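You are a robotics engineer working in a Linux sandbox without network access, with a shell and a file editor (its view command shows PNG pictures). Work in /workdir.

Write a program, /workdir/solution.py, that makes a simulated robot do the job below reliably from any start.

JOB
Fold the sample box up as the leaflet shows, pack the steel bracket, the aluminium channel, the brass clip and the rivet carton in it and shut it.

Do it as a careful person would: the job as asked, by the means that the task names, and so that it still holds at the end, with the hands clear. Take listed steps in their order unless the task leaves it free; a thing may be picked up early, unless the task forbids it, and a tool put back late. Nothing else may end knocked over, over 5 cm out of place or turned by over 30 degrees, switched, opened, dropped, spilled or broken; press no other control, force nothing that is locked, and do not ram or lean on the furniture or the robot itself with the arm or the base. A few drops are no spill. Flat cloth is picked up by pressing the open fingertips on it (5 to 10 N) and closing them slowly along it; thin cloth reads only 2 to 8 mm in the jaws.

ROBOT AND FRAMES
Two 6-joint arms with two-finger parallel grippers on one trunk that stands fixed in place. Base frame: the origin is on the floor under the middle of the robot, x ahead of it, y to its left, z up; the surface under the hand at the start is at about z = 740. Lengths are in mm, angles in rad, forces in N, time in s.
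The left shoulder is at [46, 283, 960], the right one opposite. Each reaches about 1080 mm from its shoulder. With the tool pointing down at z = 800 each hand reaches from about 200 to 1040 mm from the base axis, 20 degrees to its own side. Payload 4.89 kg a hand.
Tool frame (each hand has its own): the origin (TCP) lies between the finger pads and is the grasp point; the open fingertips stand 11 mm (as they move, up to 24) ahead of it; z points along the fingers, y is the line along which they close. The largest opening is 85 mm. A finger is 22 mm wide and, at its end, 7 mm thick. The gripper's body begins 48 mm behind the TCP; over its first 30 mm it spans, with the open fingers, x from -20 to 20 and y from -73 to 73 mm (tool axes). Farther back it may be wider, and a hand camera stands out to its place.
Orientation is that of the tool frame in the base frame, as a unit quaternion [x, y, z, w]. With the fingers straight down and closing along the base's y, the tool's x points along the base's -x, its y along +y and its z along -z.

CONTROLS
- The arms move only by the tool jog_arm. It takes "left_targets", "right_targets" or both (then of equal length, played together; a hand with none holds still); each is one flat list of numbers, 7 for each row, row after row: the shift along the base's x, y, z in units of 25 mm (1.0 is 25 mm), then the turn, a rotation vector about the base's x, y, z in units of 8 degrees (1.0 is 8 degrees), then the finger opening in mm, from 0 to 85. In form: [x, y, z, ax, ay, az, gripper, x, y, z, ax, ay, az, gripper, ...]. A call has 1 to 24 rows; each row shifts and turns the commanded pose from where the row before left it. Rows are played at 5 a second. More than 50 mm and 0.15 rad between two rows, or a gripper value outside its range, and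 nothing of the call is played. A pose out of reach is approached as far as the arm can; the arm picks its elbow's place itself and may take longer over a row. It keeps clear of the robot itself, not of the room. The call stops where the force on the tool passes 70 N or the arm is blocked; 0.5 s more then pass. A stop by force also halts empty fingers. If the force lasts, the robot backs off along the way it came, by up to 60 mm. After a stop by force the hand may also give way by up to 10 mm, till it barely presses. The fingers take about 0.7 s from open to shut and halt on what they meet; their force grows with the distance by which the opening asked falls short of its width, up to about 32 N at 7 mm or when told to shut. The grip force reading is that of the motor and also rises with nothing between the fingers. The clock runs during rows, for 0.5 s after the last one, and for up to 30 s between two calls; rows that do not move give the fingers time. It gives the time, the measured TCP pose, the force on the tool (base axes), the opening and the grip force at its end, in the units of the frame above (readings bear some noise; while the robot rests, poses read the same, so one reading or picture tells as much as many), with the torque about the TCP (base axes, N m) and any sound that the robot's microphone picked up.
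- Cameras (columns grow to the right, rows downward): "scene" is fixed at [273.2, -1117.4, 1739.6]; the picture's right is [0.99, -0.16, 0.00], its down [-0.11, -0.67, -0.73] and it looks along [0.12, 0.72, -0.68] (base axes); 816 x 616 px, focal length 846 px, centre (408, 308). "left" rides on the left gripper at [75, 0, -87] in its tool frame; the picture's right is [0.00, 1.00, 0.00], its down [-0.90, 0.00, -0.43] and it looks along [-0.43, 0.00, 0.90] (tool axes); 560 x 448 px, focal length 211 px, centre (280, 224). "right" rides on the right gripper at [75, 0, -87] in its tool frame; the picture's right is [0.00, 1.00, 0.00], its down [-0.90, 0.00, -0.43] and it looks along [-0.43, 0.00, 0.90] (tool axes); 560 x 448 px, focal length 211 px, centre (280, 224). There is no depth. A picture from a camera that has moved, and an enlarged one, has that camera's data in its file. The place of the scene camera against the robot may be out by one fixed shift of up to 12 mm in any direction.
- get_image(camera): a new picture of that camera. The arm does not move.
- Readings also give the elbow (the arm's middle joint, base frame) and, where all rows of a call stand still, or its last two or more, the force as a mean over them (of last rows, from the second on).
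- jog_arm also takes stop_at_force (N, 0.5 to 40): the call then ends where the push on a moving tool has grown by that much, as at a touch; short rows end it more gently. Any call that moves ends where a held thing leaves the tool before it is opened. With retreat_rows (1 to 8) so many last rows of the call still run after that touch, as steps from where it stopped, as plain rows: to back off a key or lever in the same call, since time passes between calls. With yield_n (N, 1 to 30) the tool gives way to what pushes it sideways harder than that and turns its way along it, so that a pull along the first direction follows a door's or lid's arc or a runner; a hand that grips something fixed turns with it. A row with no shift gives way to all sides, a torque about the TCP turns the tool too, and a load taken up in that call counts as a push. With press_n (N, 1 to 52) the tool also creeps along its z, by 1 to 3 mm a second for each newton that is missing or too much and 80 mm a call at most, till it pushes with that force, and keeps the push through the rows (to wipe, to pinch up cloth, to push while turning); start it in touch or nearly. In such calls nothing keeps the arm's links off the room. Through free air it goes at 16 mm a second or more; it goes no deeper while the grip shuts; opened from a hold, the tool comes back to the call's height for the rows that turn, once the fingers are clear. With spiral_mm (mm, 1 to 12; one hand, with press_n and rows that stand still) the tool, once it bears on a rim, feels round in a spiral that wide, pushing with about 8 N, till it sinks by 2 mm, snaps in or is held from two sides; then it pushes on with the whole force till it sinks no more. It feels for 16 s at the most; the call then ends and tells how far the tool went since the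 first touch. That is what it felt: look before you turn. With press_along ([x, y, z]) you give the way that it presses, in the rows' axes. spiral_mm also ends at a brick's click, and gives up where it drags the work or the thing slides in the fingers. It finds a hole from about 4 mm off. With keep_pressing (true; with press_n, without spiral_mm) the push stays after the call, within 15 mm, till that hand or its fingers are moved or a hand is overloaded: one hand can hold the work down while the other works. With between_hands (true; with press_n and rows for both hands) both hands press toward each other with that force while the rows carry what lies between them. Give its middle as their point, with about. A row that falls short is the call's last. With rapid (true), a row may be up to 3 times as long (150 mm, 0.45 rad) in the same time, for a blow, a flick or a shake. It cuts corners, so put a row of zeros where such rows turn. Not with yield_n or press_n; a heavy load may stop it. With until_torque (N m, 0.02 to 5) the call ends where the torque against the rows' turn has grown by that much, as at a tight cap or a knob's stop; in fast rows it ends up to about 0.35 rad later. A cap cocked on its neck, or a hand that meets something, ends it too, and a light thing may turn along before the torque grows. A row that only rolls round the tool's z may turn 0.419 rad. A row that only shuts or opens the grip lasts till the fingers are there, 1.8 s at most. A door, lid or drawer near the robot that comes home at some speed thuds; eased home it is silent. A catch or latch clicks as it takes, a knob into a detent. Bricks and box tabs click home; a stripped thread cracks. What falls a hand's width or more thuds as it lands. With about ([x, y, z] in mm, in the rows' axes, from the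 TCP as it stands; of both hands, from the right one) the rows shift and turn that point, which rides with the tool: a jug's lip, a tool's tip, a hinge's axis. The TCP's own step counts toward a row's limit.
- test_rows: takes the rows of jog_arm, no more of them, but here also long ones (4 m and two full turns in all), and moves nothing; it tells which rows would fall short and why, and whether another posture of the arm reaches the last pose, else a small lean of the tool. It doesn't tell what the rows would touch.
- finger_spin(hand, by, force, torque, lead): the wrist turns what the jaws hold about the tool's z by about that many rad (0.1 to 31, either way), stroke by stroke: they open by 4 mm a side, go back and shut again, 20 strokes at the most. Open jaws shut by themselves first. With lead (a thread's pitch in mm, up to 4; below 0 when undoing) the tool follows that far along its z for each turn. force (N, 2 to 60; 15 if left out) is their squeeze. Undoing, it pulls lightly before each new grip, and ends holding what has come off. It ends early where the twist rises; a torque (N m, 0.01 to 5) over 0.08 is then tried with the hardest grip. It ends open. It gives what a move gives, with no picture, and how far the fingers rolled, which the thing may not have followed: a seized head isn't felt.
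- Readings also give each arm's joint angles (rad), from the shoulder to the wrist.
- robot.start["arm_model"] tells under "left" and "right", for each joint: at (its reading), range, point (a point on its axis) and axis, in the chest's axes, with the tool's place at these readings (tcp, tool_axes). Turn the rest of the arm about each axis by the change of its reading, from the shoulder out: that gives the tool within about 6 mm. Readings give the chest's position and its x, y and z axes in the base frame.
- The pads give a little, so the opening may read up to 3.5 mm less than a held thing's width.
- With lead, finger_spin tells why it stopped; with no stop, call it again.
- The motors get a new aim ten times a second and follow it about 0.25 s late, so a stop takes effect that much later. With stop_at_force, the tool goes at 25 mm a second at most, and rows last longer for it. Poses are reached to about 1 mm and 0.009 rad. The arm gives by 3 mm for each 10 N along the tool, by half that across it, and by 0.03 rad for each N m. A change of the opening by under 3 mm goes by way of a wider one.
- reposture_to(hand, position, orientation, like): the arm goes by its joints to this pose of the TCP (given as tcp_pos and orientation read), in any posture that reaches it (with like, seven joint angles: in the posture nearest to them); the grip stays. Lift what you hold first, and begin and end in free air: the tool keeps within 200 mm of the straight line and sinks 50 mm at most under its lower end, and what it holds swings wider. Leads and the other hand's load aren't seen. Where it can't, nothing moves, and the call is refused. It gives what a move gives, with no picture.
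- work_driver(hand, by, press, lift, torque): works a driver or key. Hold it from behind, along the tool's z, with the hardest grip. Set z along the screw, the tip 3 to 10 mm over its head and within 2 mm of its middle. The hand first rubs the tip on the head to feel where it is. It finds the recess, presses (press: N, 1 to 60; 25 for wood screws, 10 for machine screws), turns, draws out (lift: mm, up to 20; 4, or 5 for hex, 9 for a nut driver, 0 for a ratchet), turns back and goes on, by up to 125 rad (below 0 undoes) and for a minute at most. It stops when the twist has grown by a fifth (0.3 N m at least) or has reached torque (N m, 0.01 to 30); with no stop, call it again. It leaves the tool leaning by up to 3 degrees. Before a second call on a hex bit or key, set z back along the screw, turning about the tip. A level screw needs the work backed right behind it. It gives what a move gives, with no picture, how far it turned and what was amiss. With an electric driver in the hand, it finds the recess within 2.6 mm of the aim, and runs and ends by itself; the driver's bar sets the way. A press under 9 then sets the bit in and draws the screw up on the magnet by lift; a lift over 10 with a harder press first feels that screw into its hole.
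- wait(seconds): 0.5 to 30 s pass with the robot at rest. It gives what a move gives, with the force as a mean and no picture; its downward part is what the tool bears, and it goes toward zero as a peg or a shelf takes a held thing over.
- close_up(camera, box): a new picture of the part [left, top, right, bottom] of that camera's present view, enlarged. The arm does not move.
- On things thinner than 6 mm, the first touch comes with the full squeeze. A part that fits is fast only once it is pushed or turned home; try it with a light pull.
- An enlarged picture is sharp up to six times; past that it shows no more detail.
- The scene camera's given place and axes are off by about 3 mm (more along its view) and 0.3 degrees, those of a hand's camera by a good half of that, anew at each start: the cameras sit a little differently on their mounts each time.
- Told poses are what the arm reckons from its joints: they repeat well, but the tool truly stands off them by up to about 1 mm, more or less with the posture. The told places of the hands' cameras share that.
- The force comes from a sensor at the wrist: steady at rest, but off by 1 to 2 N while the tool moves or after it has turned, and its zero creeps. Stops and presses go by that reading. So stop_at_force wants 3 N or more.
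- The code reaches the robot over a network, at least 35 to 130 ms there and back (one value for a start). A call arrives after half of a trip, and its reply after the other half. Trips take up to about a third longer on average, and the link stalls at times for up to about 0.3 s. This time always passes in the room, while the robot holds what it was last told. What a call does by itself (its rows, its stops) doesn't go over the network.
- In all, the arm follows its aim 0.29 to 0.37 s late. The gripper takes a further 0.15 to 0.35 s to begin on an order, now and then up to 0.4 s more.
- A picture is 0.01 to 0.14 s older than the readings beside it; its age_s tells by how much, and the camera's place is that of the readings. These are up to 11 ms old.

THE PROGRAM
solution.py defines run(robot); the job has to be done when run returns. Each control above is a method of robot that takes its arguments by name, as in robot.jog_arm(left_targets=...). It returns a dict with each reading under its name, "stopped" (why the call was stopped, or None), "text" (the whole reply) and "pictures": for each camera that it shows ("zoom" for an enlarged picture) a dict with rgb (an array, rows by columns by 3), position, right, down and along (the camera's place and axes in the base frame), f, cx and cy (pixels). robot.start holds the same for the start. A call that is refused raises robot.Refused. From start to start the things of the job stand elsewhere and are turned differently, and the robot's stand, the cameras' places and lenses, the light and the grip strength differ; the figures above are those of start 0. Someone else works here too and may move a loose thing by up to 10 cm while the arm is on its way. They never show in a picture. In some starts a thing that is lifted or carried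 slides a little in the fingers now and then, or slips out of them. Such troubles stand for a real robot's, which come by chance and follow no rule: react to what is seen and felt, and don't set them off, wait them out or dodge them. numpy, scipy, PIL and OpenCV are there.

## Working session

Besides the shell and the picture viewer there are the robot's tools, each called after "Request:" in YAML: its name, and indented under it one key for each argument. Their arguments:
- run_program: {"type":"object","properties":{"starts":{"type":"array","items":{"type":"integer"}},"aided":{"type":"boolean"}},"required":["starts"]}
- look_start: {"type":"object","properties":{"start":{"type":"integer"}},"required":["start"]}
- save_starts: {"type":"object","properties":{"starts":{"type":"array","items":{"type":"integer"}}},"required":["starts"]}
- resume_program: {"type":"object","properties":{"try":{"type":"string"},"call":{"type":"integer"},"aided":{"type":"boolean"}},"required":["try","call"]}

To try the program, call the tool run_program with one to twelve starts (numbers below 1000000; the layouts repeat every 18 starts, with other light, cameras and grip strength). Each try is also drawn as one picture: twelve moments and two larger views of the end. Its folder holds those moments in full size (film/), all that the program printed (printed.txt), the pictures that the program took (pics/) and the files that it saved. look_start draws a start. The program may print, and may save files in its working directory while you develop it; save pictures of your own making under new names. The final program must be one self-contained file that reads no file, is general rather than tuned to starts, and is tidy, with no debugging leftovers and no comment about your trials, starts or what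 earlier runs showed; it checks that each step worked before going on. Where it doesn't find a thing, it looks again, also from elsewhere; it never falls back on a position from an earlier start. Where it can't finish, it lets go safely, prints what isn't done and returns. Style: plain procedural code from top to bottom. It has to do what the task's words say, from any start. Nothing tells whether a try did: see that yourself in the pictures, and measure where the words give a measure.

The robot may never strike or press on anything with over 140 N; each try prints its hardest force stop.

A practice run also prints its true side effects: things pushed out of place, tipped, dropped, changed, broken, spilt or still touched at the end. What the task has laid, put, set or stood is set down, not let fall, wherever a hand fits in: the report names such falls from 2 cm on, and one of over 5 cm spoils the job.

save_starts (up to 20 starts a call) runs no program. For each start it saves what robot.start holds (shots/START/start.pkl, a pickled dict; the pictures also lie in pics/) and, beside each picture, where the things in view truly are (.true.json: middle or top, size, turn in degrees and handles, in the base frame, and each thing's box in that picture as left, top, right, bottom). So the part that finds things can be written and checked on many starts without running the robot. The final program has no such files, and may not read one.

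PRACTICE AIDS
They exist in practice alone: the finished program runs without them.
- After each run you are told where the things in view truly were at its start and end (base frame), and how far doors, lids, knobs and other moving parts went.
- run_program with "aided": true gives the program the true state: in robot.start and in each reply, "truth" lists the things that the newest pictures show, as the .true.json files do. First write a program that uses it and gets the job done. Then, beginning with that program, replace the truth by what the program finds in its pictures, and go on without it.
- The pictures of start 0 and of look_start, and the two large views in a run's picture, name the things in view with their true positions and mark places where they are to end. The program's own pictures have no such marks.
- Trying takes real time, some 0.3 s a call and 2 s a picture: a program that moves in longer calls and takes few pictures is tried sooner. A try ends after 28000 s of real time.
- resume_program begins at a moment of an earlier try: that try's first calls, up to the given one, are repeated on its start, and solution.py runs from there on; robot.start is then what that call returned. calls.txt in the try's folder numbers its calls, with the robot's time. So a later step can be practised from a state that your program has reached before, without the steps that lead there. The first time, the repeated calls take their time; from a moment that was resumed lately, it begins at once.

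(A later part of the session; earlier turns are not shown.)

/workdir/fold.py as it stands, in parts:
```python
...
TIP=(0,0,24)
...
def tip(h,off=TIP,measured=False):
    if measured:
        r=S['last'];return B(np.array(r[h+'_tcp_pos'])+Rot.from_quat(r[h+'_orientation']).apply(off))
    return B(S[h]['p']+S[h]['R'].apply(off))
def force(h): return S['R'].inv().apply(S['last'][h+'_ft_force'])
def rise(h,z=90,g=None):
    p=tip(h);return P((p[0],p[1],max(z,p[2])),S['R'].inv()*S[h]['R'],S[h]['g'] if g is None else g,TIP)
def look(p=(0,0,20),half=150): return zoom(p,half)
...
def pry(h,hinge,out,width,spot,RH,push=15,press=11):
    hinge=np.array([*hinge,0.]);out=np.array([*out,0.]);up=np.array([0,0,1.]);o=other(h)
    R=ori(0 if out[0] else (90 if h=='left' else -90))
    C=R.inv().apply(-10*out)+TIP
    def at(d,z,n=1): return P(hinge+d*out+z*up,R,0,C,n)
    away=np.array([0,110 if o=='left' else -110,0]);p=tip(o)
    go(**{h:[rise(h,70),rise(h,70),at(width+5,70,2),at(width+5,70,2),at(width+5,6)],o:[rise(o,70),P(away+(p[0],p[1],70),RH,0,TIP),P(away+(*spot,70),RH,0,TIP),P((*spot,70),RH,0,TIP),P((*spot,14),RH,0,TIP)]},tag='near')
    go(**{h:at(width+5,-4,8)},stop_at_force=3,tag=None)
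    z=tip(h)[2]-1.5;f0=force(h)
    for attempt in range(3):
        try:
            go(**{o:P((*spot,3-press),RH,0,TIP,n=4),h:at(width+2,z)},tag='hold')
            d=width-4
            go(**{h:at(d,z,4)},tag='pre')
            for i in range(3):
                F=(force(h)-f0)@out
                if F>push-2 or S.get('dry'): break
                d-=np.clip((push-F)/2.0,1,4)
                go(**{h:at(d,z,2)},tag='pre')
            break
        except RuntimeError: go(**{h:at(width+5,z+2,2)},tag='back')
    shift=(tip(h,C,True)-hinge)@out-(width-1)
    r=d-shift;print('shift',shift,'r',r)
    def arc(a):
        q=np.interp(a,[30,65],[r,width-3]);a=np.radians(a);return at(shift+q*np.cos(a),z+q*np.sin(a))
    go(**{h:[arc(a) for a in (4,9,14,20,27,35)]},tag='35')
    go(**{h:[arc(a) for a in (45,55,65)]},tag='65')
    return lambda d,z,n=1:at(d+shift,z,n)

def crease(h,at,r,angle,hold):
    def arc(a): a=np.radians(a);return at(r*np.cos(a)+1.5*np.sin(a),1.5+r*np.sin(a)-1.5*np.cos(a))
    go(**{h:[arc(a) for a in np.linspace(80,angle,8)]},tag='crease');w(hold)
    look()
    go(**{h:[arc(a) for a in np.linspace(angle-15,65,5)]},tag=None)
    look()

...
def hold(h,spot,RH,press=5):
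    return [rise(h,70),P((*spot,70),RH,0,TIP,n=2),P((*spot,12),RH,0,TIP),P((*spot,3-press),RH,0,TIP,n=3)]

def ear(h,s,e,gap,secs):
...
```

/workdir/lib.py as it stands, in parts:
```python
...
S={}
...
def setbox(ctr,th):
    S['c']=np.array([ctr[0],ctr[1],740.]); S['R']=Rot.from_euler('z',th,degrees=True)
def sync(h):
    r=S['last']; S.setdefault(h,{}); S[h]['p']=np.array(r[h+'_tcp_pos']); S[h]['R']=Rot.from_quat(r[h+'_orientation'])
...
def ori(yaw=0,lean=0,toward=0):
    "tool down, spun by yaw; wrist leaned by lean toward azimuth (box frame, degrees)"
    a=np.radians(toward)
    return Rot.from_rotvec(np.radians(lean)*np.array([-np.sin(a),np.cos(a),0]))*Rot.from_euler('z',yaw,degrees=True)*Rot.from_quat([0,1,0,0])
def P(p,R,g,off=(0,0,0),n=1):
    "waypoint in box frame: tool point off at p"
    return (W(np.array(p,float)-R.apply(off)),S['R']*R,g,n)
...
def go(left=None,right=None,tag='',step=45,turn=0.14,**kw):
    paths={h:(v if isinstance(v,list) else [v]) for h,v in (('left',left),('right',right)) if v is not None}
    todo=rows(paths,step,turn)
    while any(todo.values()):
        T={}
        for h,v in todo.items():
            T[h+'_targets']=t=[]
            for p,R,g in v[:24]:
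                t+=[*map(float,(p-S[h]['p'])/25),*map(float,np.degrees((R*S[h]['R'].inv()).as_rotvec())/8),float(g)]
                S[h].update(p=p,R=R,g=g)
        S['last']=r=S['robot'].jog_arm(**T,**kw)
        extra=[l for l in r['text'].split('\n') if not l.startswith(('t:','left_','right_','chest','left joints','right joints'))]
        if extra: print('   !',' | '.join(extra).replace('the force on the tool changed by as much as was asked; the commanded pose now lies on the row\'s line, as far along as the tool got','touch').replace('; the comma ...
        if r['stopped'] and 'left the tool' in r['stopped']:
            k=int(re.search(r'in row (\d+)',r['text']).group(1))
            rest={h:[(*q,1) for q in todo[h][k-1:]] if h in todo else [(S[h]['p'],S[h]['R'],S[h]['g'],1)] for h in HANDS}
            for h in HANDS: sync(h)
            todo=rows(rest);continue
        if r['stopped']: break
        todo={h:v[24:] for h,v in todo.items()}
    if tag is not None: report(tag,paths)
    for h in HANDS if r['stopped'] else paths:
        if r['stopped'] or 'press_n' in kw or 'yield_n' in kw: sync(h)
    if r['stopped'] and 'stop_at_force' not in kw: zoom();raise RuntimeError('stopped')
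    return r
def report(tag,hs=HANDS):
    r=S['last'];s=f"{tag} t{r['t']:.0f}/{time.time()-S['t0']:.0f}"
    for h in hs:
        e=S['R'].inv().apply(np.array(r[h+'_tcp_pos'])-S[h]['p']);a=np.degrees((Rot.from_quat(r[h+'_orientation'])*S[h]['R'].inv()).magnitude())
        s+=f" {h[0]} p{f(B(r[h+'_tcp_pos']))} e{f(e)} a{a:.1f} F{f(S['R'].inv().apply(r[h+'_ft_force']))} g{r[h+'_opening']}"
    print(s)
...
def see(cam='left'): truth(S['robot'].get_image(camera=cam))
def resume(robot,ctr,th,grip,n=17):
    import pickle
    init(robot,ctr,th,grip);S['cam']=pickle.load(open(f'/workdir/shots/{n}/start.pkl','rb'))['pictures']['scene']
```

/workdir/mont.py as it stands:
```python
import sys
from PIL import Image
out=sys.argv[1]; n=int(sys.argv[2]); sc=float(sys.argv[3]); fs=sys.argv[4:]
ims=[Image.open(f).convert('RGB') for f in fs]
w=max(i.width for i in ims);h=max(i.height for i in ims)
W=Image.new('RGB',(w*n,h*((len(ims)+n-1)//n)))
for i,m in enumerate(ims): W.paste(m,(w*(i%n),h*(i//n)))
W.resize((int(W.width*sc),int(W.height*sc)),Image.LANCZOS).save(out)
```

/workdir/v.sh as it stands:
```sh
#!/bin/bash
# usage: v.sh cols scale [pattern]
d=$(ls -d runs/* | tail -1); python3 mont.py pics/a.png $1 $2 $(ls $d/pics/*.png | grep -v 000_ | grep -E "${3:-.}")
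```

Request:
resume_program:
  try: "021_start17"
  call: 51
  aided: true

```text
start 17: the program ran to its end; ended at 116 s after 19 calls; force stops 0; side effects: sample box is still touched; picture: runs/024_start17/film.png
truly, at the start (base frame, mm): sample box middle [482.0, -190.0, 741.0], turned -179.0 degrees; steel bracket middle [505.0, 73.0, 749.0], turned -89.0 degrees; sample box inside top [482.0, -192.0, 743.0], turned -179.0 degrees; aluminium channel middle [327.0, 33.0, 749.0], turned 9.0 degrees; brass clip middle [500.0, 164.0, 749.0], turned -98.0 degrees; rivet carton middle [412.0, 135.0, 749.0], turned 113.0 degrees; sample box left lid wing middle [581.0, -408.0, 741.0], turned to 0.0 degrees (shut 90.0, open 0.0); sample box left back ear middle [589.0, -299.0, 741.0], turned to 0.0 degrees (shut 90.0, open 0.0); sample box lid middle [485.0, -406.0, 741.0], turned to 0.0 degrees (shut 90.0, open 0.0); sample box back wall middle [483.0, -301.0, 741.0], turned to -0.0 degrees (shut 90.0, open 0.0); sample box lid flap middle [486.0, -507.0, 741.0], turned to 0.0 degrees (shut 90.0, open 0.0); sample box left side middle [588.0, -189.0, 741.0], turned to 0.0 degrees (shut 90.0, open 0.0); sample box right lid wing middle [389.0, -411.0, 741.0], turned to 0.0 degrees (shut 90.0, open 0.0); sample box right back ear middle [378.0, -302.0, 741.0], turned to 0.0 degrees (shut 90.0, open 0.0); box leaflet middle [837.0, -92.0, 873.0], turned -89.0 degrees; sample box inner wall middle [480.0, -25.0, 741.0], turned to 0.0 degrees (shut 90.0, open 0.0)
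truly, at the end (base frame, mm): sample box middle [484.0, -191.0, 741.0], turned -178.0 degrees; steel bracket middle [505.0, 73.0, 749.0], turned -89.0 degrees; sample box inside top [484.0, -193.0, 743.0], turned -178.0 degrees; aluminium channel middle [327.0, 33.0, 749.0], turned 9.0 degrees; brass clip middle [500.0, 164.0, 749.0], turned -98.0 degrees; rivet carton middle [412.0, 135.0, 749.0], turned 113.0 degrees; sample box wall top middle [482.0, -108.0, 791.0], turned to 69.5 degrees (shut 90.0, open 0.0); sample box inner wall middle [482.0, -112.0, 768.0], turned to 108.7 degrees (shut 90.0, open 0.0); sample box front wall middle [481.0, -105.0, 766.0], turned to 89.8 degrees (shut 90.0, open 0.0); sample box left side middle [565.0, -189.0, 766.0], turned to 90.5 degrees (shut 90.0, open 0.0); sample box right side middle [403.0, -194.0, 766.0], turned to 90.5 degrees (shut 90.0, open 0.0); sample box right front ear middle [430.0, -109.0, 765.0], turned to 89.6 degrees (shut 90.0, open 0.0); sample box back wall middle [487.0, -302.0, 741.0], turned to 0.2 degrees (shut 90.0, open 0.0); sample box left back ear middle [585.0, -293.0, 766.0], turned to -37.7 degrees (shut 90.0, open 0.0); sample box right back ear middle [389.0, -299.0, 766.0], turned to -37.8 degrees (shut 90.0, open 0.0); sample box lid middle [490.0, -407.0, 742.0], turned to -0.1 degrees (shut 90.0, open 0.0)
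truly, parts that move: sample box left lid wing turns from 90 (shut) to 0 (open) degrees: 0 at the start, 0 to 0 on the way, 0 at the end; sample box left back ear turns from 90 (shut) to 0 (open) degrees: 0 at the start, -37.7 to 0 on the way, -37.7 at the end; sample box lid turns from 90 (shut) to 0 (open) degrees: 0 at the start, -0.2 to 0 on the way, -0.1 at the end; sample box back wall turns from 90 (shut) to 0 (open) degrees: -0 at the start, -0 to 1.1 on the way, 0.2 at the end; sample box lid flap turns from 90 (shut) to 0 (open) degrees: 0 at the start, 0 to 0 on the way, 0 at the end; sample box left side turns from 90 (shut) to 0 (open) degrees: 0 at the start, 0 to 90.5 on the way, 90.5 at the end; sample box right lid wing turns from 90 (shut) to 0 (open) degrees: 0 at the start, 0 to 0 on the way, 0 at the end; sample box right back ear turns from 90 (shut) to 0 (open) degrees: 0 at the start, -37.8 to 0 on the way, -37.8 at the end
spin t97/4 l p(1.2,65.6,79.5) e(1.2,-0.4,-0.5) a0.4 F(-1.3,-1.9,1.1) g0.0 r p(-1.0,-53.9,33.0) e(-0.3,1.0,-6.6) a0.3 F(-2.7,-0.3,-0.6) g0.0
hold t99/6 r p(0.5,-13.7,23.4) e(0.5,0.1,9.7) a0.4 F(-9.4,-0.1,30.3) g0.0
down t102/12 l p(0.2,70.0,29.0) e(0.2,-1.0,-1.3) a0.4 F(-1.3,-4.1,0.0) g36.4
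   T  box(0.0,0.0,1.0) yaw-179.0 tilt0; inner wall=46; front wall=90; wall top=98; left front ear=92; right front ear=92; left side=90; right side=90; left back ear=-38; right back ear=-38;
   ! stopped in row 10 (left hand): the held thing left the tool
shut t106/21 l p(0.1,83.0,40.7) e(0.1,0.0,-9.3) a0.5 F(4.3,-5.6,-22.5) g9.6
   T  box(0.0,0.0,3.0) yaw-178.0 tilt1; inner wall=110; wall top=70; left front ear=90; right front ear=90;
out t110/27 l p(-1.3,83.3,85.3) e(-1.3,0.3,-0.7) a0.4 F(-1.4,-2.1,-2.1) g0.0
   T  box(0.0,0.0,1.0) yaw-178.0 tilt0;
press t111/30 l p(-1.2,83.4,75.7) e(-1.2,0.4,3.7) a0.3 F(-4.2,1.6,7.1) g0.0
   T  box(0.0,0.0,1.0) yaw-178.0 tilt0;
press t113/33 l p(-1.2,83.3,75.6) e(-1.2,0.3,6.6) a0.5 F(-5.8,1.2,12.5) g0.0
   T  box(0.0,0.0,1.0) yaw-178.0 tilt0;
press t114/36 l p(-1.1,83.1,75.5) e(-1.1,0.1,9.5) a0.4 F(-7.4,2.4,19.5) g0.0
   T  box(0.0,0.0,1.0) yaw-178.0 tilt0;
press t115/39 l p(-1.0,82.4,75.2) e(-1.0,-0.6,12.2) a0.5 F(-6.3,3.3,25.8) g0.0
   T  box(0.0,0.0,1.0) yaw-178.0 tilt0; wall top=69;
up t116/41 l p(-0.7,83.0,93.7) e(-0.7,0.0,-0.3) a0.4 F(-1.6,-2.6,-3.4) g0.0
   T  box(0.0,0.0,1.0) yaw-178.0 tilt0; inner wall=109;
```

```bash
cd /workdir && sed -n '52,60p' runs/024_start17/calls.txt | tr '\n' ';'; cat > solution.py <<'E'
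import sys; sys.path.insert(0,'/workdir')
from fold import *
def run(robot):
    resume(robot,(484,-191),1,(3,0))
    R=ori(0)
    def at(g,z,y=83,n=1): return P((0,y,z+24),R,g,n=n)
    S['left']['p']=at(3,26)[0]
    go(left=[at(3,15,n=2)],tag='back');see()
    for z,g in ((10,3),(6,3),(6,7),(3,7),(3,9)):
        go(left=at(g,z,n=4),tag=f'z{z} g{g}');print(S['last']['left_grip_force']);see()
    go(left=[at(24,10,n=4),at(24,62),at(0,62,n=3)],tag='out');see()
    for z in (42,36):
        go(left=at(0,z,81,n=3),tag='press');see()
    go(left=at(0,70),tag='up');see()
E
```

```text
52 97.2 s jog_arm;53 98.6 s jog_arm;54 101.5 s jog_arm;55 101.5 s get_image;56 104.1 s jog_arm;57 105.8 s jog_arm;58 105.8 s get_image;59 110.1 s jog_arm;60 110.2 s get_image;
```

Request:
resume_program:
  try: "024_start17"
  call: 57
  aided: true

```text
start 17: the program ran to its end; ended at 123 s after 20 calls; force stops 0; side effects: sample box is still touched; picture: runs/025_start17/film.png
truly, at the start (base frame, mm): sample box middle [482.0, -190.0, 741.0], turned -179.0 degrees; steel bracket middle [505.0, 73.0, 749.0], turned -89.0 degrees; sample box inside top [482.0, -192.0, 743.0], turned -179.0 degrees; aluminium channel middle [327.0, 33.0, 749.0], turned 9.0 degrees; brass clip middle [500.0, 164.0, 749.0], turned -98.0 degrees; rivet carton middle [412.0, 135.0, 749.0], turned 113.0 degrees; sample box left lid wing middle [581.0, -408.0, 741.0], turned to 0.0 degrees (shut 90.0, open 0.0); sample box left back ear middle [589.0, -299.0, 741.0], turned to 0.0 degrees (shut 90.0, open 0.0); sample box lid middle [485.0, -406.0, 741.0], turned to 0.0 degrees (shut 90.0, open 0.0); sample box back wall middle [483.0, -301.0, 741.0], turned to -0.0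 degrees (shut 90.0, open 0.0); sample box lid flap middle [486.0, -507.0, 741.0], turned to 0.0 degrees (shut 90.0, open 0.0); sample box left side middle [588.0, -189.0, 741.0], turned to 0.0 degrees (shut 90.0, open 0.0); sample box right lid wing middle [389.0, -411.0, 741.0], turned to 0.0 degrees (shut 90.0, open 0.0); sample box right back ear middle [378.0, -302.0, 741.0], turned to 0.0 degrees (shut 90.0, open 0.0); box leaflet middle [837.0, -92.0, 873.0], turned -89.0 degrees; sample box inner wall middle [480.0, -25.0, 741.0], turned to 0.0 degrees (shut 90.0, open 0.0)
truly, at the end (base frame, mm): sample box middle [484.0, -191.0, 741.0], turned -178.0 degrees; steel bracket middle [505.0, 73.0, 749.0], turned -89.0 degrees; sample box inside top [484.0, -193.0, 743.0], turned -178.0 degrees; aluminium channel middle [327.0, 33.0, 749.0], turned 9.0 degrees; brass clip middle [500.0, 164.0, 749.0], turned -98.0 degrees; rivet carton middle [412.0, 135.0, 749.0], turned 113.0 degrees; sample box wall top middle [482.0, -108.0, 789.0], turned to 93.3 degrees (shut 90.0, open 0.0); sample box front wall middle [482.0, -105.0, 766.0], turned to 89.4 degrees (shut 90.0, open 0.0); sample box inner wall middle [482.0, -112.0, 765.0], turned to 85.9 degrees (shut 90.0, open 0.0); sample box left side middle [565.0, -189.0, 766.0], turned to 90.5 degrees (shut 90.0, open 0.0); sample box right side middle [403.0, -194.0, 766.0], turned to 90.5 degrees (shut 90.0, open 0.0); sample box right front ear middle [430.0, -109.0, 765.0], turned to 89.6 degrees (shut 90.0, open 0.0); sample box back wall middle [487.0, -302.0, 741.0], turned to 0.2 degrees (shut 90.0, open 0.0); sample box left back ear middle [585.0, -293.0, 766.0], turned to -37.7 degrees (shut 90.0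, open 0.0); sample box right back ear middle [389.0, -299.0, 766.0], turned to -37.8 degrees (shut 90.0, open 0.0); sample box lid middle [490.0, -408.0, 742.0], turned to -0.1 degrees (shut 90.0, open 0.0)
truly, parts that move: sample box left lid wing turns from 90 (shut) to 0 (open) degrees: 0 at the start, 0 to 0 on the way, 0 at the end; sample box left back ear turns from 90 (shut) to 0 (open) degrees: 0 at the start, -37.7 to 0 on the way, -37.7 at the end; sample box lid turns from 90 (shut) to 0 (open) degrees: 0 at the start, -0.2 to 0 on the way, -0.1 at the end; sample box back wall turns from 90 (shut) to 0 (open) degrees: -0 at the start, -0 to 1.1 on the way, 0.2 at the end; sample box lid flap turns from 90 (shut) to 0 (open) degrees: 0 at the start, 0 to 0 on the way, 0 at the end; sample box left side turns from 90 (shut) to 0 (open) degrees: 0 at the start, 0 to 90.5 on the way, 90.5 at the end; sample box right lid wing turns from 90 (shut) to 0 (open) degrees: 0 at the start, 0 to 0 on the way, 0 at the end; sample box right back ear turns from 90 (shut) to 0 (open) degrees: 0 at the start, -37.8 to 0 on the way, -37.8 at the end
back t107/1 l p(0.2,83.6,37.8) e(0.2,0.6,-1.2) a0.4 F(-0.2,0.6,-4.0) g9.6
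   T  box(0.0,0.0,1.0) yaw-178.0 tilt0; inner wall=110; wall top=70; front wall=90; left front ear=90; right front ear=90; left side=90; right side=90; left back ear=-38; right back ear=-38;
z10 g3 t108/4 l p(0.2,83.5,37.8) e(0.2,0.5,3.8) a0.3 F(-2.7,2.5,6.2) g9.6
18.3
   T  box(0.0,0.0,1.0) yaw-178.0 tilt0;
z6 g3 t110/7 l p(0.3,83.5,37.7) e(0.3,0.5,7.7) a0.3 F(-4.1,4.4,14.8) g9.6
18.3
   T  box(0.0,0.0,1.0) yaw-178.0 tilt0;
z6 g7 t112/12 l p(0.4,83.5,37.7) e(0.4,0.5,7.7) a0.3 F(0.9,-3.1,-3.1) g9.6
6.7
   T  box(0.0,0.0,1.0) yaw-178.0 tilt0; inner wall=109;
z3 g7 t114/14 l p(0.3,83.5,31.5) e(0.3,0.5,4.5) a0.5 F(-1.4,1.5,8.0) g9.6
7.6
   T  box(0.0,0.0,1.0) yaw-178.0 tilt0; inner wall=100; wall top=80;
z3 g9 t116/17 l p(0.4,83.5,31.1) e(0.4,0.5,4.1) a0.5 F(-0.6,-2.3,-1.5) g9.6
2.2
   T  box(0.0,0.0,1.0) yaw-178.0 tilt0;
out t119/21 l p(-0.8,83.0,86.1) e(-0.8,0.0,0.1) a0.5 F(-1.8,-2.4,-2.9) g0.0
   T  box(0.0,0.0,1.0) yaw-178.0 tilt0; inner wall=99;
   ! heard: click, click
press t120/24 l p(-1.0,80.5,73.9) e(-1.0,-0.5,7.9) a0.6 F(-4.7,1.3,15.7) g0.0
   T  box(0.0,0.0,1.0) yaw-178.0 tilt0; wall top=86; inner wall=93;
press t122/26 l p(-0.8,80.3,73.2) e(-0.8,-0.7,13.2) a0.6 F(-6.5,3.9,27.1) g0.0
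   T  box(0.0,0.0,1.0) yaw-178.0 tilt0; wall top=94; inner wall=86; left front ear=91; right front ear=91;
up t123/28 l p(-1.0,82.6,93.5) e(-1.0,-0.4,-0.5) a0.6 F(-2.1,-2.2,-3.1) g0.0
   T  box(0.0,0.0,1.0) yaw-178.0 tilt0; right front ear=90; left front ear=90;
```

```bash
cd /workdir && tail -3 runs/025_start17/calls.txt; cat >> fold.py <<'E'

def wing(s,secs):
    at=pry('right',(s*77.3,-228),(s,0),40.2,(-s*50,-228),ori(0,35,90+s*15),push=17)
    crease('right',at,28,178,secs)
E
sed -i 's/^def look(.*/def look(p=None,half=150): return zoom(S.get("at",(0,0,20)) if p is None else p,half)/' fold.py
cat > solution.py <<'E'
import sys; sys.path.insert(0,'/workdir')
from fold import *
def run(robot):
    resume(robot,(484,-191),1.8,(0,0))
    go(right=rise('right',70));sync('right')
    go(right=P((-150,-110,70),ori(-90),45,TIP))
    go(left=hold('left',(0,10),ori(0,25,90),8),tag='hold')
    ear('right',-1,-1,12,1);ear('right',1,-1,12,1)
    S['at']=(0,-200,20)
    go(right=P((135,-228,70),ori(0),0,TIP))
    wing(1,3);wing(-1,1)
E
python3 dry.py 17
```

```text
75 121.8 s get_image
76 122.6 s jog_arm
77 122.7 s get_image
17 t 63 calls 26
   {'arms': 6} ear:62<run:8
   {'arms': 6} ear:63<run:8
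   {'arms': 6} ear:64<run:8
   {'arms': 6} ear:62<run:8
   {'arms': 6} ear:63<run:8
   {'arms': 6} ear:64<run:8
   {'table': 17} pry:25<wing:87<run:11
   {'table': 17} pry:27<wing:87<run:11
   {'table': 17} pry:39<wing:87<run:11
   {'table': 17} pry:40<wing:87<run:11
   {'arms': 8, 'table': 17} crease:45<wing:88<run:11
   {'arms': 10, 'table': 17} crease:47<wing:88<run:11
   {'table': 17} pry:25<wing:87<run:11
   {'table': 17} pry:27<wing:87<run:11
   {'table': 17} pry:39<wing:87<run:11
   {'table': 17} pry:40<wing:87<run:11
   {'arms': 9, 'table': 17} crease:45<wing:88<run:11
   {'arms': 10, 'table': 17} crease:47<wing:88<run:11
```

```bash
cd /workdir && sed -i "s/go(left=hold('left',(0,10),ori(0,25,90),8),tag='hold')/go(left=[P((0,82,60),ori(0,12,90),0,TIP),P((0,82,41),ori(0,12,90),0,TIP,n=4)],tag='hold')/" solution.py && python3 dry.py 17 | grep -v "{'table"
```

```text
17 t 63 calls 26
   {'arms': 19} ear:62<run:8
   {'arms': 8, 'table': 17} crease:45<wing:88<run:11
   {'arms': 10, 'table': 17} crease:47<wing:88<run:11
   {'arms': 9, 'table': 17} crease:45<wing:88<run:11
   {'arms': 10, 'table': 17} crease:47<wing:88<run:11
```

Request:
resume_program:
  try: "025_start17"
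  call: 76
  aided: true

```text
start 17: the program crashed; ended at 197 s after 47 calls; force stops 4, the hardest at 70 N; side effects: sample box lid is still touched; picture: runs/026_start17/film.png
truly, at the start (base frame, mm): sample box middle [482.0, -190.0, 741.0], turned -179.0 degrees; steel bracket middle [505.0, 73.0, 749.0], turned -89.0 degrees; sample box inside top [482.0, -192.0, 743.0], turned -179.0 degrees; aluminium channel middle [327.0, 33.0, 749.0], turned 9.0 degrees; brass clip middle [500.0, 164.0, 749.0], turned -98.0 degrees; rivet carton middle [412.0, 135.0, 749.0], turned 113.0 degrees; sample box left lid wing middle [581.0, -408.0, 741.0], turned to 0.0 degrees (shut 90.0, open 0.0); sample box left back ear middle [589.0, -299.0, 741.0], turned to 0.0 degrees (shut 90.0, open 0.0); sample box lid middle [485.0, -406.0, 741.0], turned to 0.0 degrees (shut 90.0, open 0.0); sample box back wall middle [483.0, -301.0, 741.0], turned to -0.0 degrees (shut 90.0, open 0.0); sample box lid flap middle [486.0, -507.0, 741.0], turned to 0.0 degrees (shut 90.0, open 0.0); sample box left side middle [588.0, -189.0, 741.0], turned to 0.0 degrees (shut 90.0, open 0.0); sample box right lid wing middle [389.0, -411.0, 741.0], turned to 0.0 degrees (shut 90.0, open 0.0); sample box right back ear middle [378.0, -302.0, 741.0], turned to 0.0 degrees (shut 90.0, open 0.0); box leaflet middle [837.0, -92.0, 873.0], turned -89.0 degrees; sample box inner wall middle [480.0, -25.0, 741.0], turned to 0.0 degrees (shut 90.0, open 0.0)
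truly, at the end (base frame, mm): sample box middle [479.0, -204.0, 742.0], turned -169.0 degrees; steel bracket middle [505.0, 73.0, 749.0], turned -89.0 degrees; sample box inside top [479.0, -206.0, 743.0], turned -169.0 degrees; sample box lid middle [521.0, -416.0, 741.0], turned to 0.0 degrees (shut 90.0, open 0.0); sample box left lid wing middle [594.0, -405.0, 760.0], turned to 98.8 degrees (shut 90.0, open 0.0); sample box right lid wing middle [428.0, -438.0, 742.0], turned to 0.5 degrees (shut 90.0, open 0.0); sample box back wall middle [500.0, -313.0, 742.0], turned to -0.0 degrees (shut 90.0, open 0.0); sample box lid flap middle [541.0, -515.0, 742.0], turned to 0.4 degrees (shut 90.0, open 0.0); sample box left back ear middle [548.0, -273.0, 765.0], turned to 94.5 degrees (shut 90.0, open 0.0); sample box right back ear middle [441.0, -294.0, 765.0], turned to 94.5 degrees (shut 90.0, open 0.0); sample box right side middle [399.0, -220.0, 766.0], turned to 90.9 degrees (shut 90.0, open 0.0); sample box left side middle [558.0, -188.0, 766.0], turned to 90.8 degrees (shut 90.0, open 0.0); sample box inner wall middle [463.0, -126.0, 765.0], turned to 86.0 degrees (shut 90.0, open 0.0); sample box right front ear middle [411.0, -133.0, 765.0], turned to 89.6 degrees (shut 90.0, open 0.0); sample box wall top middle [462.0, -122.0, 789.0], turned to 93.2 degrees (shut 90.0, open 0.0); sample box front wall middle [462.0, -119.0, 766.0], turned to 89.4 degrees (shut 90.0, open 0.0)
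truly, parts that move: sample box left lid wing turns from 90 (shut) to 0 (open) degrees: 0 at the start, 0 to 172 on the way, 98.8 at the end; sample box left back ear turns from 90 (shut) to 0 (open) degrees: 0 at the start, -37.7 to 168.8 on the way, 94.5 at the end; sample box lid turns from 90 (shut) to 0 (open) degrees: 0 at the start, -0.1 to 0.3 on the way, 0 at the end; sample box back wall turns from 90 (shut) to 0 (open) degrees: -0 at the start, -0.3 to 1.1 on the way, -0 at the end; sample box lid flap turns from 90 (shut) to 0 (open) degrees: 0 at the start, 0 to 0.4 on the way, 0.4 at the end; sample box left side turns from 90 (shut) to 0 (open) degrees: 0 at the start, 0 to 91 on the way, 90.8 at the end; sample box right lid wing turns from 90 (shut) to 0 (open) degrees: 0 at the start, -0.1 to 0.5 on the way, 0.5 at the end; sample box right back ear turns from 90 (shut) to 0 (open) degrees: 0 at the start, -37.8 to 170.9 on the way, 94.5 at the end
ops so far: 1, the hardest at 70 N
hold t186/74 l p(53.6,-216.1,23.3) e(0.1,-1.4,11.6) a0.9 F(-2.0,3.4,14.1) g0.0 r p(-130.9,-228.1,24.0) e(-1.4,-0.1,1.6) a0.2 F(-2.2,0.8,16.9) g0.0
   ! stops so far: 2, the hardest at 70 N | stopped in row 4 (right hand): the force on the tool passed its limit at 70 N (the readings are from after the stop)
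pre t187/76 r p(-127.1,-228.2,29.0) e(-3.6,-0.2,6.6) a0.3 F(2.8,-1.4,3.0) g0.0
   T  box(-11.6,-17.6,2.0) yaw-170.0 tilt0;
   ! stops so far: 2, the hardest at 70 N
back t190/80 r p(-129.3,-228.0,23.9) e(3.2,0.0,-0.5) a0.6 F(8.5,2.7,14.4) g0.0
   ! stops so far: 2, the hardest at 70 N
hold t191/81 l p(53.1,-216.4,23.1) e(-0.4,-1.7,11.4) a1.3 F(-5.2,-1.4,18.1) g0.0 r p(-129.3,-228.0,23.8) e(0.2,0.0,1.4) a0.4 F(-1.1,1.1,21.8) g0.0
   ! stops so far: 2, the hardest at 70 N
pre t192/83 r p(-127.3,-227.9,23.7) e(-3.8,0.1,1.3) a0.7 F(-12.0,0.2,24.6) g0.0
   ! stops so far: 3, the hardest at 70 N | stopped in row 2 (right hand): the force on the tool passed its limit at 70 N (the readings are from after the stop)
pre t194/84 r p(-122.7,-227.7,25.5) e(-1.5,0.3,3.1) a0.7 F(2.6,-0.4,3.5) g0.0
   T  box(-6.4,-12.8,2.0) yaw-169.0 tilt0;
   ! stops so far: 3, the hardest at 70 N
back t196/88 r p(-130.6,-229.0,24.0) e(1.9,-1.0,-0.4) a0.2 F(3.7,0.4,5.0) g0.0
shift 4.009239783728518 r 29.948669984234655
   ! stops so far: 4, the hardest at 70 N | stopped in row 3 (right hand): the force on the tool passed its limit at 70 N (the readings are from after the stop)
35 t197/89 r p(-127.1,-228.6,24.5) e(-10.5,-0.6,-15.7) a0.5 F(-2.2,0.6,-0.6) g0.0
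   T  box(-5.4,-12.8,2.0) yaw-169.0 tilt0;
Traceback (most recent call last):
  File "solution.py", line 11, in run
    wing(1,3);wing(-1,1)
              ~~~~^^^^^^
  File "/workdir/fold.py", line 87, in wing
    at=pry('right',(s*77.3,-228),(s,0),40.2,(-s*50,-228),ori(0,35,90+s*15),push=17)
  File "/workdir/fold.py", line 39, in pry
    go(**{h:[arc(a) for a in (4,9,14,20,27,35)]},tag='35')
    ~~^^^^^^^^^^^^^^^^^^^^^^^^^^^^^^^^^^^^^^^^^^^^^^^^^^^^
  File "/workdir/lib.py", line 56, in go
    if r['stopped'] and 'stop_at_force' not in kw: zoom();raise RuntimeError('stopped')
                                                          ^^^^^^^^^^^^^^^^^^^^^^^^^^^^^
RuntimeError: stopped
```

```bash
cd /workdir && ./v.sh 4 0.4; head -c 1800 runs/026*/printed.txt
```

```text
 t124/1 r p(-0.7,-13.1,78.4) e(-1.0,1.0,-11.1) a0.8 F(-2.8,-0.4,-0.4) g0.0
 t127/3 r p(-149.9,-111.0,94.5) e(0.1,-1.0,0.5) a0.3 F(-2.1,-0.4,-3.7) g44.8
hold t129/4 l p(0.4,86.0,73.2) e(0.4,-1.0,8.7) a0.3 F(-5.8,-1.7,19.1) g0.0
sweep t132/8 r p(-84.8,-62.7,43.8) e(-0.3,-0.7,0.6) a0.2 F(-1.7,-1.6,-4.0) g44.8
pinch t134/11 r p(-79.1,-60.3,46.1) e(-0.1,-0.3,0.3) a0.2 F(-1.4,-0.9,-4.0) g12.0
w t136/12 l p(1.1,86.1,73.1) e(1.1,-0.9,8.6) a0.4 F(-4.3,-1.6,18.4) g0.0 r p(-79.0,-60.4,46.2) e(-0.0,-0.4,0.4) a0.2 F(-1.7,-1.1,-4.1) g12.0
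   T  box(1.0,-0.0,2.0) yaw-178.0 tilt0; right back ear=171; wall top=93; front wall=90; inner wall=86; right side=91; right front ear=90; left side=90;
   T  box(1.0,-0.0,2.0) yaw-178.0 tilt0; right back ear=97; left back ear=-38;
sweep t142/21 r p(84.7,-62.8,43.4) e(0.2,-0.8,0.2) a0.3 F(-2.5,-1.7,-4.0) g44.8
pinch t145/24 r p(78.1,-61.1,45.7) e(-0.9,-1.1,-0.1) a0.3 F(-3.2,-0.8,-3.9) g12.4
w t146/25 l p(1.2,86.2,73.1) e(1.2,-0.8,8.6) a0.4 F(-4.3,-1.7,19.1) g0.0 r p(78.2,-61.1,45.7) e(-0.8,-1.1,-0.1) a0.3 F(-3.6,-0.9,-3.7) g12.4
   T  box(0.0,0.0,2.0) yaw-179.0 tilt0; left back ear=169; right back ear=95;
   T  box(0.0,0.0,2.0) yaw-179.0 tilt0; left back ear=97;
 t152/33 r p(135.4,-229.7,94.1) e(0.4,-1.7,0.1) a0.3 F(0.2,0.8,0.2) g0.0
near t155/36 l p(-52.6,-214.9,33.7) e(1.0,-0.2,0.0) a0.3 F(-1.3,-2.5,-0.7) g0.0 r p(133.1,-228.7,29.5) e(0.6,-0.7,-0.5) a0.4 F(0.2,0.2,0.6) g0.0
   ! stopped in row 7 (right hand): touch
hold t159/39 l p(-52.6,-214.5,23.3) e(1.0,0.2,11.6) a0.9 F(-2.2,1.2,17.3) g0.0 r p(130.0,-228.0,24.0) e(0.5,0.0,1.5) a0.4 F(3.3,-1.5,4.8) g0.0
pre t160/40 r p(125.3,-227.6,23.9) e(1.8,0.4,1.4) a0.5 F(6.2,-0.2,3.6) g0.0
pre t161/43 r p(123.4,-228.0,23.9) e(3.9,0.0,1.4) a1.0 F(12.5,-1.1,1.6) g0.0
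pre t162/45 r p(121.0,-227.9,24.3) e(4.4,0
```

View /workdir/pics/a.png

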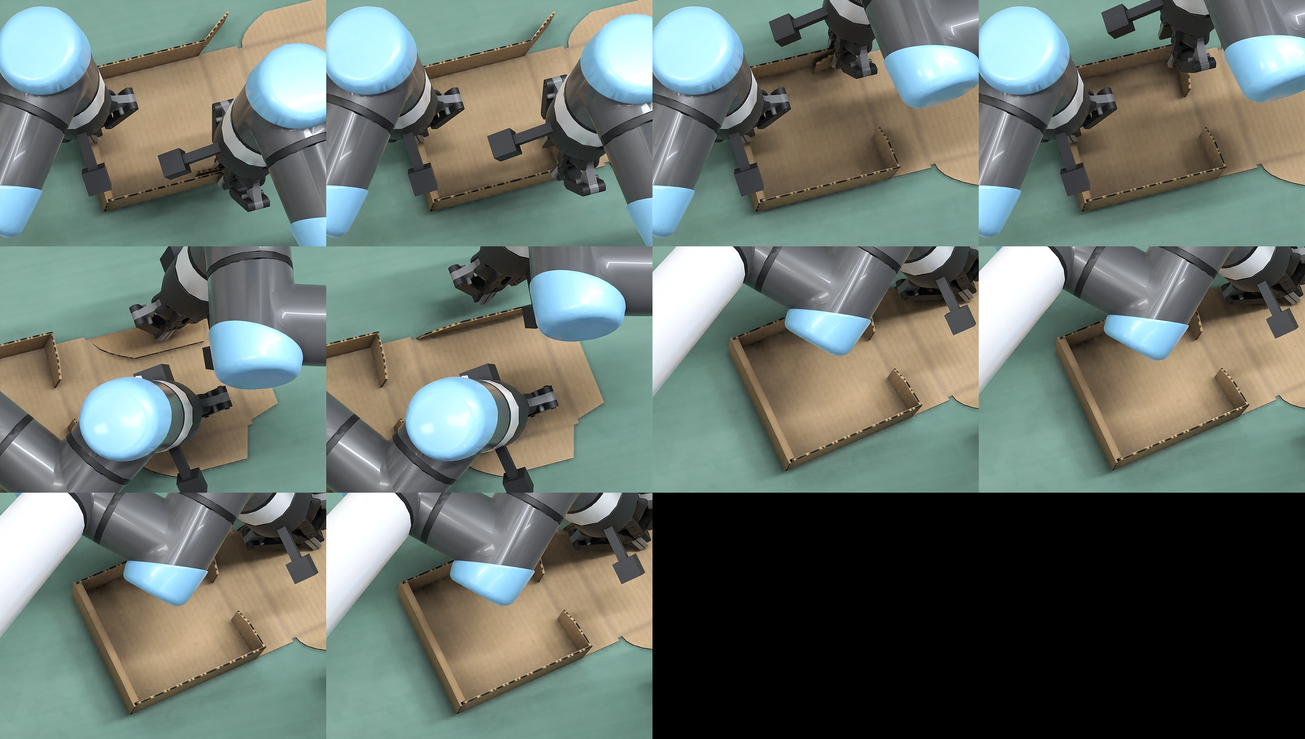

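```bash
cd /workdir && sed -n '19,34p' runs/026*/printed.txt | cut -c1-230; sed -n '77,125p' runs/026*/calls.txt | tr '\n' ';' | sed 's/ s jog_arm//g'
```

```text
pre t161/43 r p(123.4,-228.0,23.9) e(3.9,0.0,1.4) a1.0 F(12.5,-1.1,1.6) g0.0
pre t162/45 r p(121.0,-227.9,24.3) e(4.4,0.1,1.8) a1.2 F(15.8,0.0,0.6) g0.0
pre t163/46 r p(120.0,-227.4,24.1) e(4.7,0.6,1.6) a1.3 F(18.1,-1.3,0.2) g0.0
shift -5.952065897570876 r 33.99572519827053
35 t165/48 r p(114.4,-227.3,44.7) e(4.8,0.7,2.4) a1.3 F(15.7,-1.2,2.9) g0.0
65 t166/50 r p(100.0,-227.3,59.8) e(2.9,0.7,3.6) a0.8 F(9.6,-0.2,7.4) g0.0
crease t169/53 r p(52.9,-227.3,30.5) e(-0.5,0.7,2.5) a0.4 F(1.9,-0.5,5.9) g0.0
w t172/57 l p(-56.8,-216.3,23.4) e(-3.3,-1.6,11.7) a1.0 F(-10.5,-0.7,18.8) g0.0 r p(53.0,-227.3,30.5) e(-0.4,0.7,2.5) a0.4 F(2.1,-0.2,5.5) g0.0
   T  box(-7.1,-1.8,2.0) yaw-178.0 tilt0; left lid wing=172; left back ear=95;
   T  box(-7.1,-1.8,2.0) yaw-178.0 tilt0; left lid wing=99;
near t178/64 l p(54.1,-214.7,37.2) e(0.5,-0.0,3.5) a0.3 F(-3.0,-1.4,6.9) g0.0 r p(-132.7,-227.2,30.2) e(-0.2,0.8,0.2) a0.4 F(1.0,-0.0,0.6) g0.0
   ! stopped in row 7 (right hand): touch
hold t181/68 l p(54.2,-214.5,36.0) e(0.6,0.2,24.3) a1.7 F(-8.0,3.8,39.2) g0.0 r p(-131.6,-227.2,23.8) e(-2.1,0.8,1.4) a0.5 F(-6.4,3.6,6.4) g0.0
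   ! stops so far: 1, the hardest at 70 N | stopped in row 4 (right hand): the force on the tool passed its limit at 70 N (the readings are from after the stop)
pre t183/70 r p(-124.1,-229.2,26.9) e(-0.6,-1.2,4.5) a0.4 F(2.9,-2.8,1.8) g0.0
   T  box(-11.5,-15.6,2.0) yaw-170.0 tilt0;
77 123.7;78 126.8;79 128.6;80 132.3;81 134.3;82 135.9 s wait;83 135.9 s close_up;84 137.8;85 137.9 s close_up;86 142.2;87 144.8;88 146.4 s wait;89 146.5 s close_up;90 148.3;91 148.4 s close_up;92 151.5;93 155.3;94 157.2;95 158.7;96 160.1;97 161.2;98 162.3;99 163.3;100 165.2;101 166.4;102 168.7;103 172.3 s wait;104 172.3 s close_up;105 174.0;106 174.0 s close_up;107 177.9;108 179.9;109 181.4;110 182.9;111 182.9 s close_up;112 184.6;113 186.0;114 187.4;115 187.5 s close_up;116 189.6;117 191.1;118 192.5;119 193.7;120 194.3 s close_up;121 195.9;122 196.8;123 196.9 s close_up;
```

```bash
cd /workdir && grep -h -c "passed its limit" runs/*/printed.txt | tr '\n' ' '; cat > solution.py <<'E'
import sys; sys.path.insert(0,'/workdir')
from fold import *
def run(robot):
    resume(robot,(482,-190),1,(0,0))
    report('start')
    R=ori(0);RH=ori(0,35,75)
    z0=tip('right')[2]
    def at(x,z,n=1): return P((x-10,0,z0+z),R,0,TIP,n)
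    for dz,n in ((-1.5,2),(-1.5,2),(-1.5,4),(-2.5,2),(-2.5,2),(-.5,2),(-.5,2),(0.3,2)):
        try:
            go(left=P((50,0,-8),RH,0,TIP),right=at(-135,0,2),tag=None) if S.get('k') else S['left'].update(p=P((50,0,-8),RH,0,TIP)[0])
            S['k']=1
            go(right=[at(-132,dz),at(-124,dz,n)],tag=f'{dz} {n}');print(S['last']['right_ft_torque'],S['last']['right_grip_force'])
        except RuntimeError: pass
E
```

```text
0 0 0 0 0 0 0 0 0 0 0 0 0 0 0 7 1 0 0 0 0 0 0 0 4 
```

Request:
resume_program:
  try: "018_start17"
  call: 4
  aided: true

```text
start 17: the program ran to its end; ended at 27 s after 20 calls; force stops 5, the hardest at 70 N; side effects: sample box is still touched; sample box right side is still touched; picture: runs/027_start17/film.png
truly, at the start (base frame, mm): sample box middle [482.0, -190.0, 741.0], turned -179.0 degrees; steel bracket middle [505.0, 73.0, 749.0], turned -89.0 degrees; sample box inside top [482.0, -192.0, 743.0], turned -179.0 degrees; aluminium channel middle [327.0, 33.0, 749.0], turned 9.0 degrees; brass clip middle [500.0, 164.0, 749.0], turned -98.0 degrees; rivet carton middle [412.0, 135.0, 749.0], turned 113.0 degrees; sample box left lid wing middle [581.0, -408.0, 741.0], turned to 0.0 degrees (shut 90.0, open 0.0); sample box left back ear middle [589.0, -299.0, 741.0], turned to 0.0 degrees (shut 90.0, open 0.0); sample box lid middle [485.0, -406.0, 741.0], turned to 0.0 degrees (shut 90.0, open 0.0); sample box back wall middle [483.0, -301.0, 741.0], turned to -0.0 degrees (shut 90.0, open 0.0); sample box lid flap middle [486.0, -507.0, 741.0], turned to 0.0 degrees (shut 90.0, open 0.0); sample box left side middle [588.0, -189.0, 741.0], turned to 0.0 degrees (shut 90.0, open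 0.0); sample box right lid wing middle [389.0, -411.0, 741.0], turned to 0.0 degrees (shut 90.0, open 0.0); sample box right back ear middle [378.0, -302.0, 741.0], turned to 0.0 degrees (shut 90.0, open 0.0); box leaflet middle [837.0, -92.0, 873.0], turned -89.0 degrees; sample box inner wall middle [480.0, -25.0, 741.0], turned to 0.0 degrees (shut 90.0, open 0.0)
truly, at the end (base frame, mm): sample box middle [485.0, -191.0, 741.0], turned -179.0 degrees; steel bracket middle [505.0, 73.0, 749.0], turned -89.0 degrees; sample box inside top [485.0, -192.0, 743.0], turned -179.0 degrees; aluminium channel middle [327.0, 33.0, 749.0], turned 9.0 degrees; brass clip middle [500.0, 164.0, 749.0], turned -98.0 degrees; rivet carton middle [412.0, 135.0, 749.0], turned 113.0 degrees; sample box right side middle [380.0, -192.0, 741.0], turned to -0.0 degrees (shut 90.0, open 0.0); sample box left side middle [591.0, -190.0, 741.0], turned to 0.1 degrees (shut 90.0, open 0.0); sample box front wall middle [484.0, -80.0, 742.0], turned to 0.0 degrees (shut 90.0, open 0.0); sample box left front ear middle [590.0, -77.0, 742.0], turned to 0.0 degrees (shut 90.0, open 0.0); sample box right back ear middle [381.0, -302.0, 742.0], turned to 0.3 degrees (shut 90.0, open 0.0); sample box right front ear middle [379.0, -79.0, 742.0], turned to 0.2 degrees (shut 90.0, open 0.0); sample box left back ear middle [592.0, -300.0, 742.0], turned to 0.1 degrees (shut 90.0, open 0.0); sample box wall top middle [484.0, -52.0, 742.0], turned to -0.0 degrees (shut 90.0, open 0.0); sample box back wall middle [487.0, -301.0, 741.0], turned to 0.1 degrees (shut 90.0, open 0.0); sample box inner wall middle [484.0, -25.0, 742.0], turned to -0.0 degrees (shut 90.0, open 0.0)
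truly, parts that move: sample box left lid wing turns from 90 (shut) to 0 (open) degrees: 0 at the start, 0 to 0 on the way, 0 at the end; sample box left back ear turns from 90 (shut) to 0 (open) degrees: 0 at the start, 0 to 0.1 on the way, 0.1 at the end; sample box lid turns from 90 (shut) to 0 (open) degrees: 0 at the start, 0 to 0 on the way, 0 at the end; sample box back wall turns from 90 (shut) to 0 (open) degrees: -0 at the start, -0 to 0.1 on the way, 0.1 at the end; sample box lid flap turns from 90 (shut) to 0 (open) degrees: 0 at the start, 0 to 0 on the way, 0 at the end; sample box left side turns from 90 (shut) to 0 (open) degrees: 0 at the start, 0 to 0.1 on the way, 0.1 at the end; sample box right lid wing turns from 90 (shut) to 0 (open) degrees: 0 at the start, 0 to 0 on the way, 0 at the end; sample box right back ear turns from 90 (shut) to 0 (open) degrees: 0 at the start, 0 to 0.3 on the way, 0.3 at the end
start t10/0 l p(53.7,13.9,23.1) e(0.0,0.0,0.0) a0.0 F(-7.4,4.1,27.6) g0.0 r p(-146.1,0.1,24.0) e(0.0,0.0,0.0) a0.0 F(-0.4,0.2,-0.4) g0.0
-1.5 2 t11/2 r p(-138.3,-0.2,24.1) e(-4.3,-0.2,1.6) a0.7 F(-12.6,-1.8,7.6) g0.0
[0.0, 0.24, -0.05] 19.8
   ! stops so far: 1, the hardest at 70 N | stopped in row 3 (right hand): the force on the tool passed its limit at 70 N (the readings are from after the stop)
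-1.5 2 t13/5 r p(-140.6,-0.2,24.1) e(-6.6,-0.2,1.6) a0.2 F(-0.7,0.1,-1.2) g0.0
   T  box(2.0,-0.0,1.0) yaw-179.0 tilt0;
   ! stops so far: 1, the hardest at 70 N
   ! stops so far: 2, the hardest at 70 N | stopped in row 5 (right hand): the force on the tool passed its limit at 70 N (the readings are from after the stop)
-1.5 4 t16/10 r p(-138.6,0.5,24.0) e(-4.6,0.5,1.5) a0.2 F(-0.7,-0.3,1.4) g0.0
   T  box(2.0,-1.0,1.0) yaw-179.0 tilt0;
   ! stops so far: 2, the hardest at 70 N
   ! stops so far: 3, the hardest at 70 N | stopped in row 3 (right hand): the force on the tool passed its limit at 70 N (the readings are from after the stop)
-2.5 2 t18/14 r p(-142.4,0.1,23.7) e(-8.4,0.1,2.2) a0.2 F(-0.0,-0.2,0.1) g0.0
   T  box(2.0,-1.0,1.0) yaw-179.0 tilt0;
   ! stops so far: 3, the hardest at 70 N
   ! stops so far: 4, the hardest at 70 N | stopped in row 3 (right hand): the force on the tool passed its limit at 70 N (the readings are from after the stop)
-2.5 2 t20/18 r p(-140.2,0.0,24.0) e(-6.2,0.0,2.5) a0.2 F(0.2,-0.2,-0.1) g0.0
   T  box(3.0,-1.1,1.0) yaw-179.0 tilt0;
   ! stops so far: 4, the hardest at 70 N
   ! stops so far: 4, the hardest at 70 N
-0.5 2 t23/23 r p(-137.0,0.1,24.0) e(-3.0,0.1,0.5) a0.5 F(-8.0,-0.9,3.4) g0.0
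[0.06, 0.13, -0.03] 19.9
   ! stops so far: 4, the hardest at 70 N
   ! stops so far: 5, the hardest at 70 N | stopped in row 3 (right hand): the force on the tool passed its limit at 70 N (the readings are from after the stop)
-0.5 2 t25/27 r p(-137.4,-0.2,24.0) e(-3.4,-0.2,0.5) a0.2 F(1.2,1.2,-1.1) g0.0
   T  box(3.0,-1.1,1.0) yaw-179.0 tilt0;
   ! stops so far: 5, the hardest at 70 N
   ! stops so far: 5, the hardest at 70 N
0.3 2 t27/32 r p(-136.7,0.4,24.2) e(-2.7,0.4,-0.1) a0.5 F(-8.1,0.5,2.1) g0.0
[-0.01, 0.07, -0.01] 19.7
```

```bash
cd /workdir && python3 - <<'E'
s=open('fold.py').read()
a=s.index("    z=tip(h)[2]-1.5;f0=force(h)");b=s.index("    shift=(tip(h,C,True)")
s=s[:a]+'''    floor=tip(h)[2];f0=force(h)
    radial=S[h]['p'][:2]-(60,420 if h=='left' else -420);dig=-0.1*S['R'].apply(out)[:2]@radial/np.linalg.norm(radial)
    for attempt in range(3):
        try:
            go(**{o:P((*spot,3-press),RH,0,TIP,n=4),h:[at(width+5,floor+2),at(width+2,floor+1)]},tag='hold')
            d=width-4;z=floor+0.9+7*dig
            go(**{h:at(d,z,4)},tag='pre')
            for i in range(4):
                F=(force(h)-f0)@out
                if F>push-2 or S.get('dry'): break
                step=np.clip((push-F)/1.5,1,4);d-=step
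                z+=floor+0.9-tip(h,C,True)[2]+1.5*step*dig
                go(**{h:at(d,z,2)},tag='pre')
            break
        except RuntimeError: go(**{h:at(width+5,floor+2,2)},tag='back')
'''+s[b:]
s+='''
def locate():
    r=look((0,-100,20),260);T={t['name']:np.array(t['centre']) for t in r['truth'] if 'centre' in t}
    c=T['sample box'];d=c-T.get('sample box lid',c-S['R'].apply([0,1,0]));setbox(c,np.degrees(np.arctan2(d[1],d[0]))-90);print('box',c,S['R'].as_euler('xyz',degrees=True)[2])
def flap(angle,secs):
    at=pry('right',(0,-298),(0,-1),40,(0,-190),ori(0,30,90),push=17,press=13)
    crease('right',at,28,angle,secs)
'''
s=s.replace("(-s*50,-228),ori(0,35,90+s*15),push=17)","(-s*42,-222),ori(0,37,90+s*15),push=17,press=14)")
open('fold.py','w').write(s)
s=open('lib.py').read()
s=s.replace("'left joints','right joints'","'left joints','right joints','stops so far'")
open('lib.py','w').write(s)
E
cat > solution.py <<'E'
import sys; sys.path.insert(0,'/workdir')
from fold import *
def run(robot):
    resume(robot,(477,-193),1.8,(0,0))
    go(left=rise('left',70));sync('left')
    locate()
    S['at']=(0,-200,20)
    wing(-1,2)
    go(left=rise('left',70));locate()
    flap(100,0.5)
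    go(left=rise('left',70),right=rise('right',70));locate()
E
python3 dry.py 17 | grep -v "{'table"
```

```text
17 t 41 calls 20
   {'arms': 8, 'table': 13} crease:47<wing:90<run:8
   {'arms': 11, 'table': 13} crease:49<wing:90<run:8
   {'arms': 15} run:11
```

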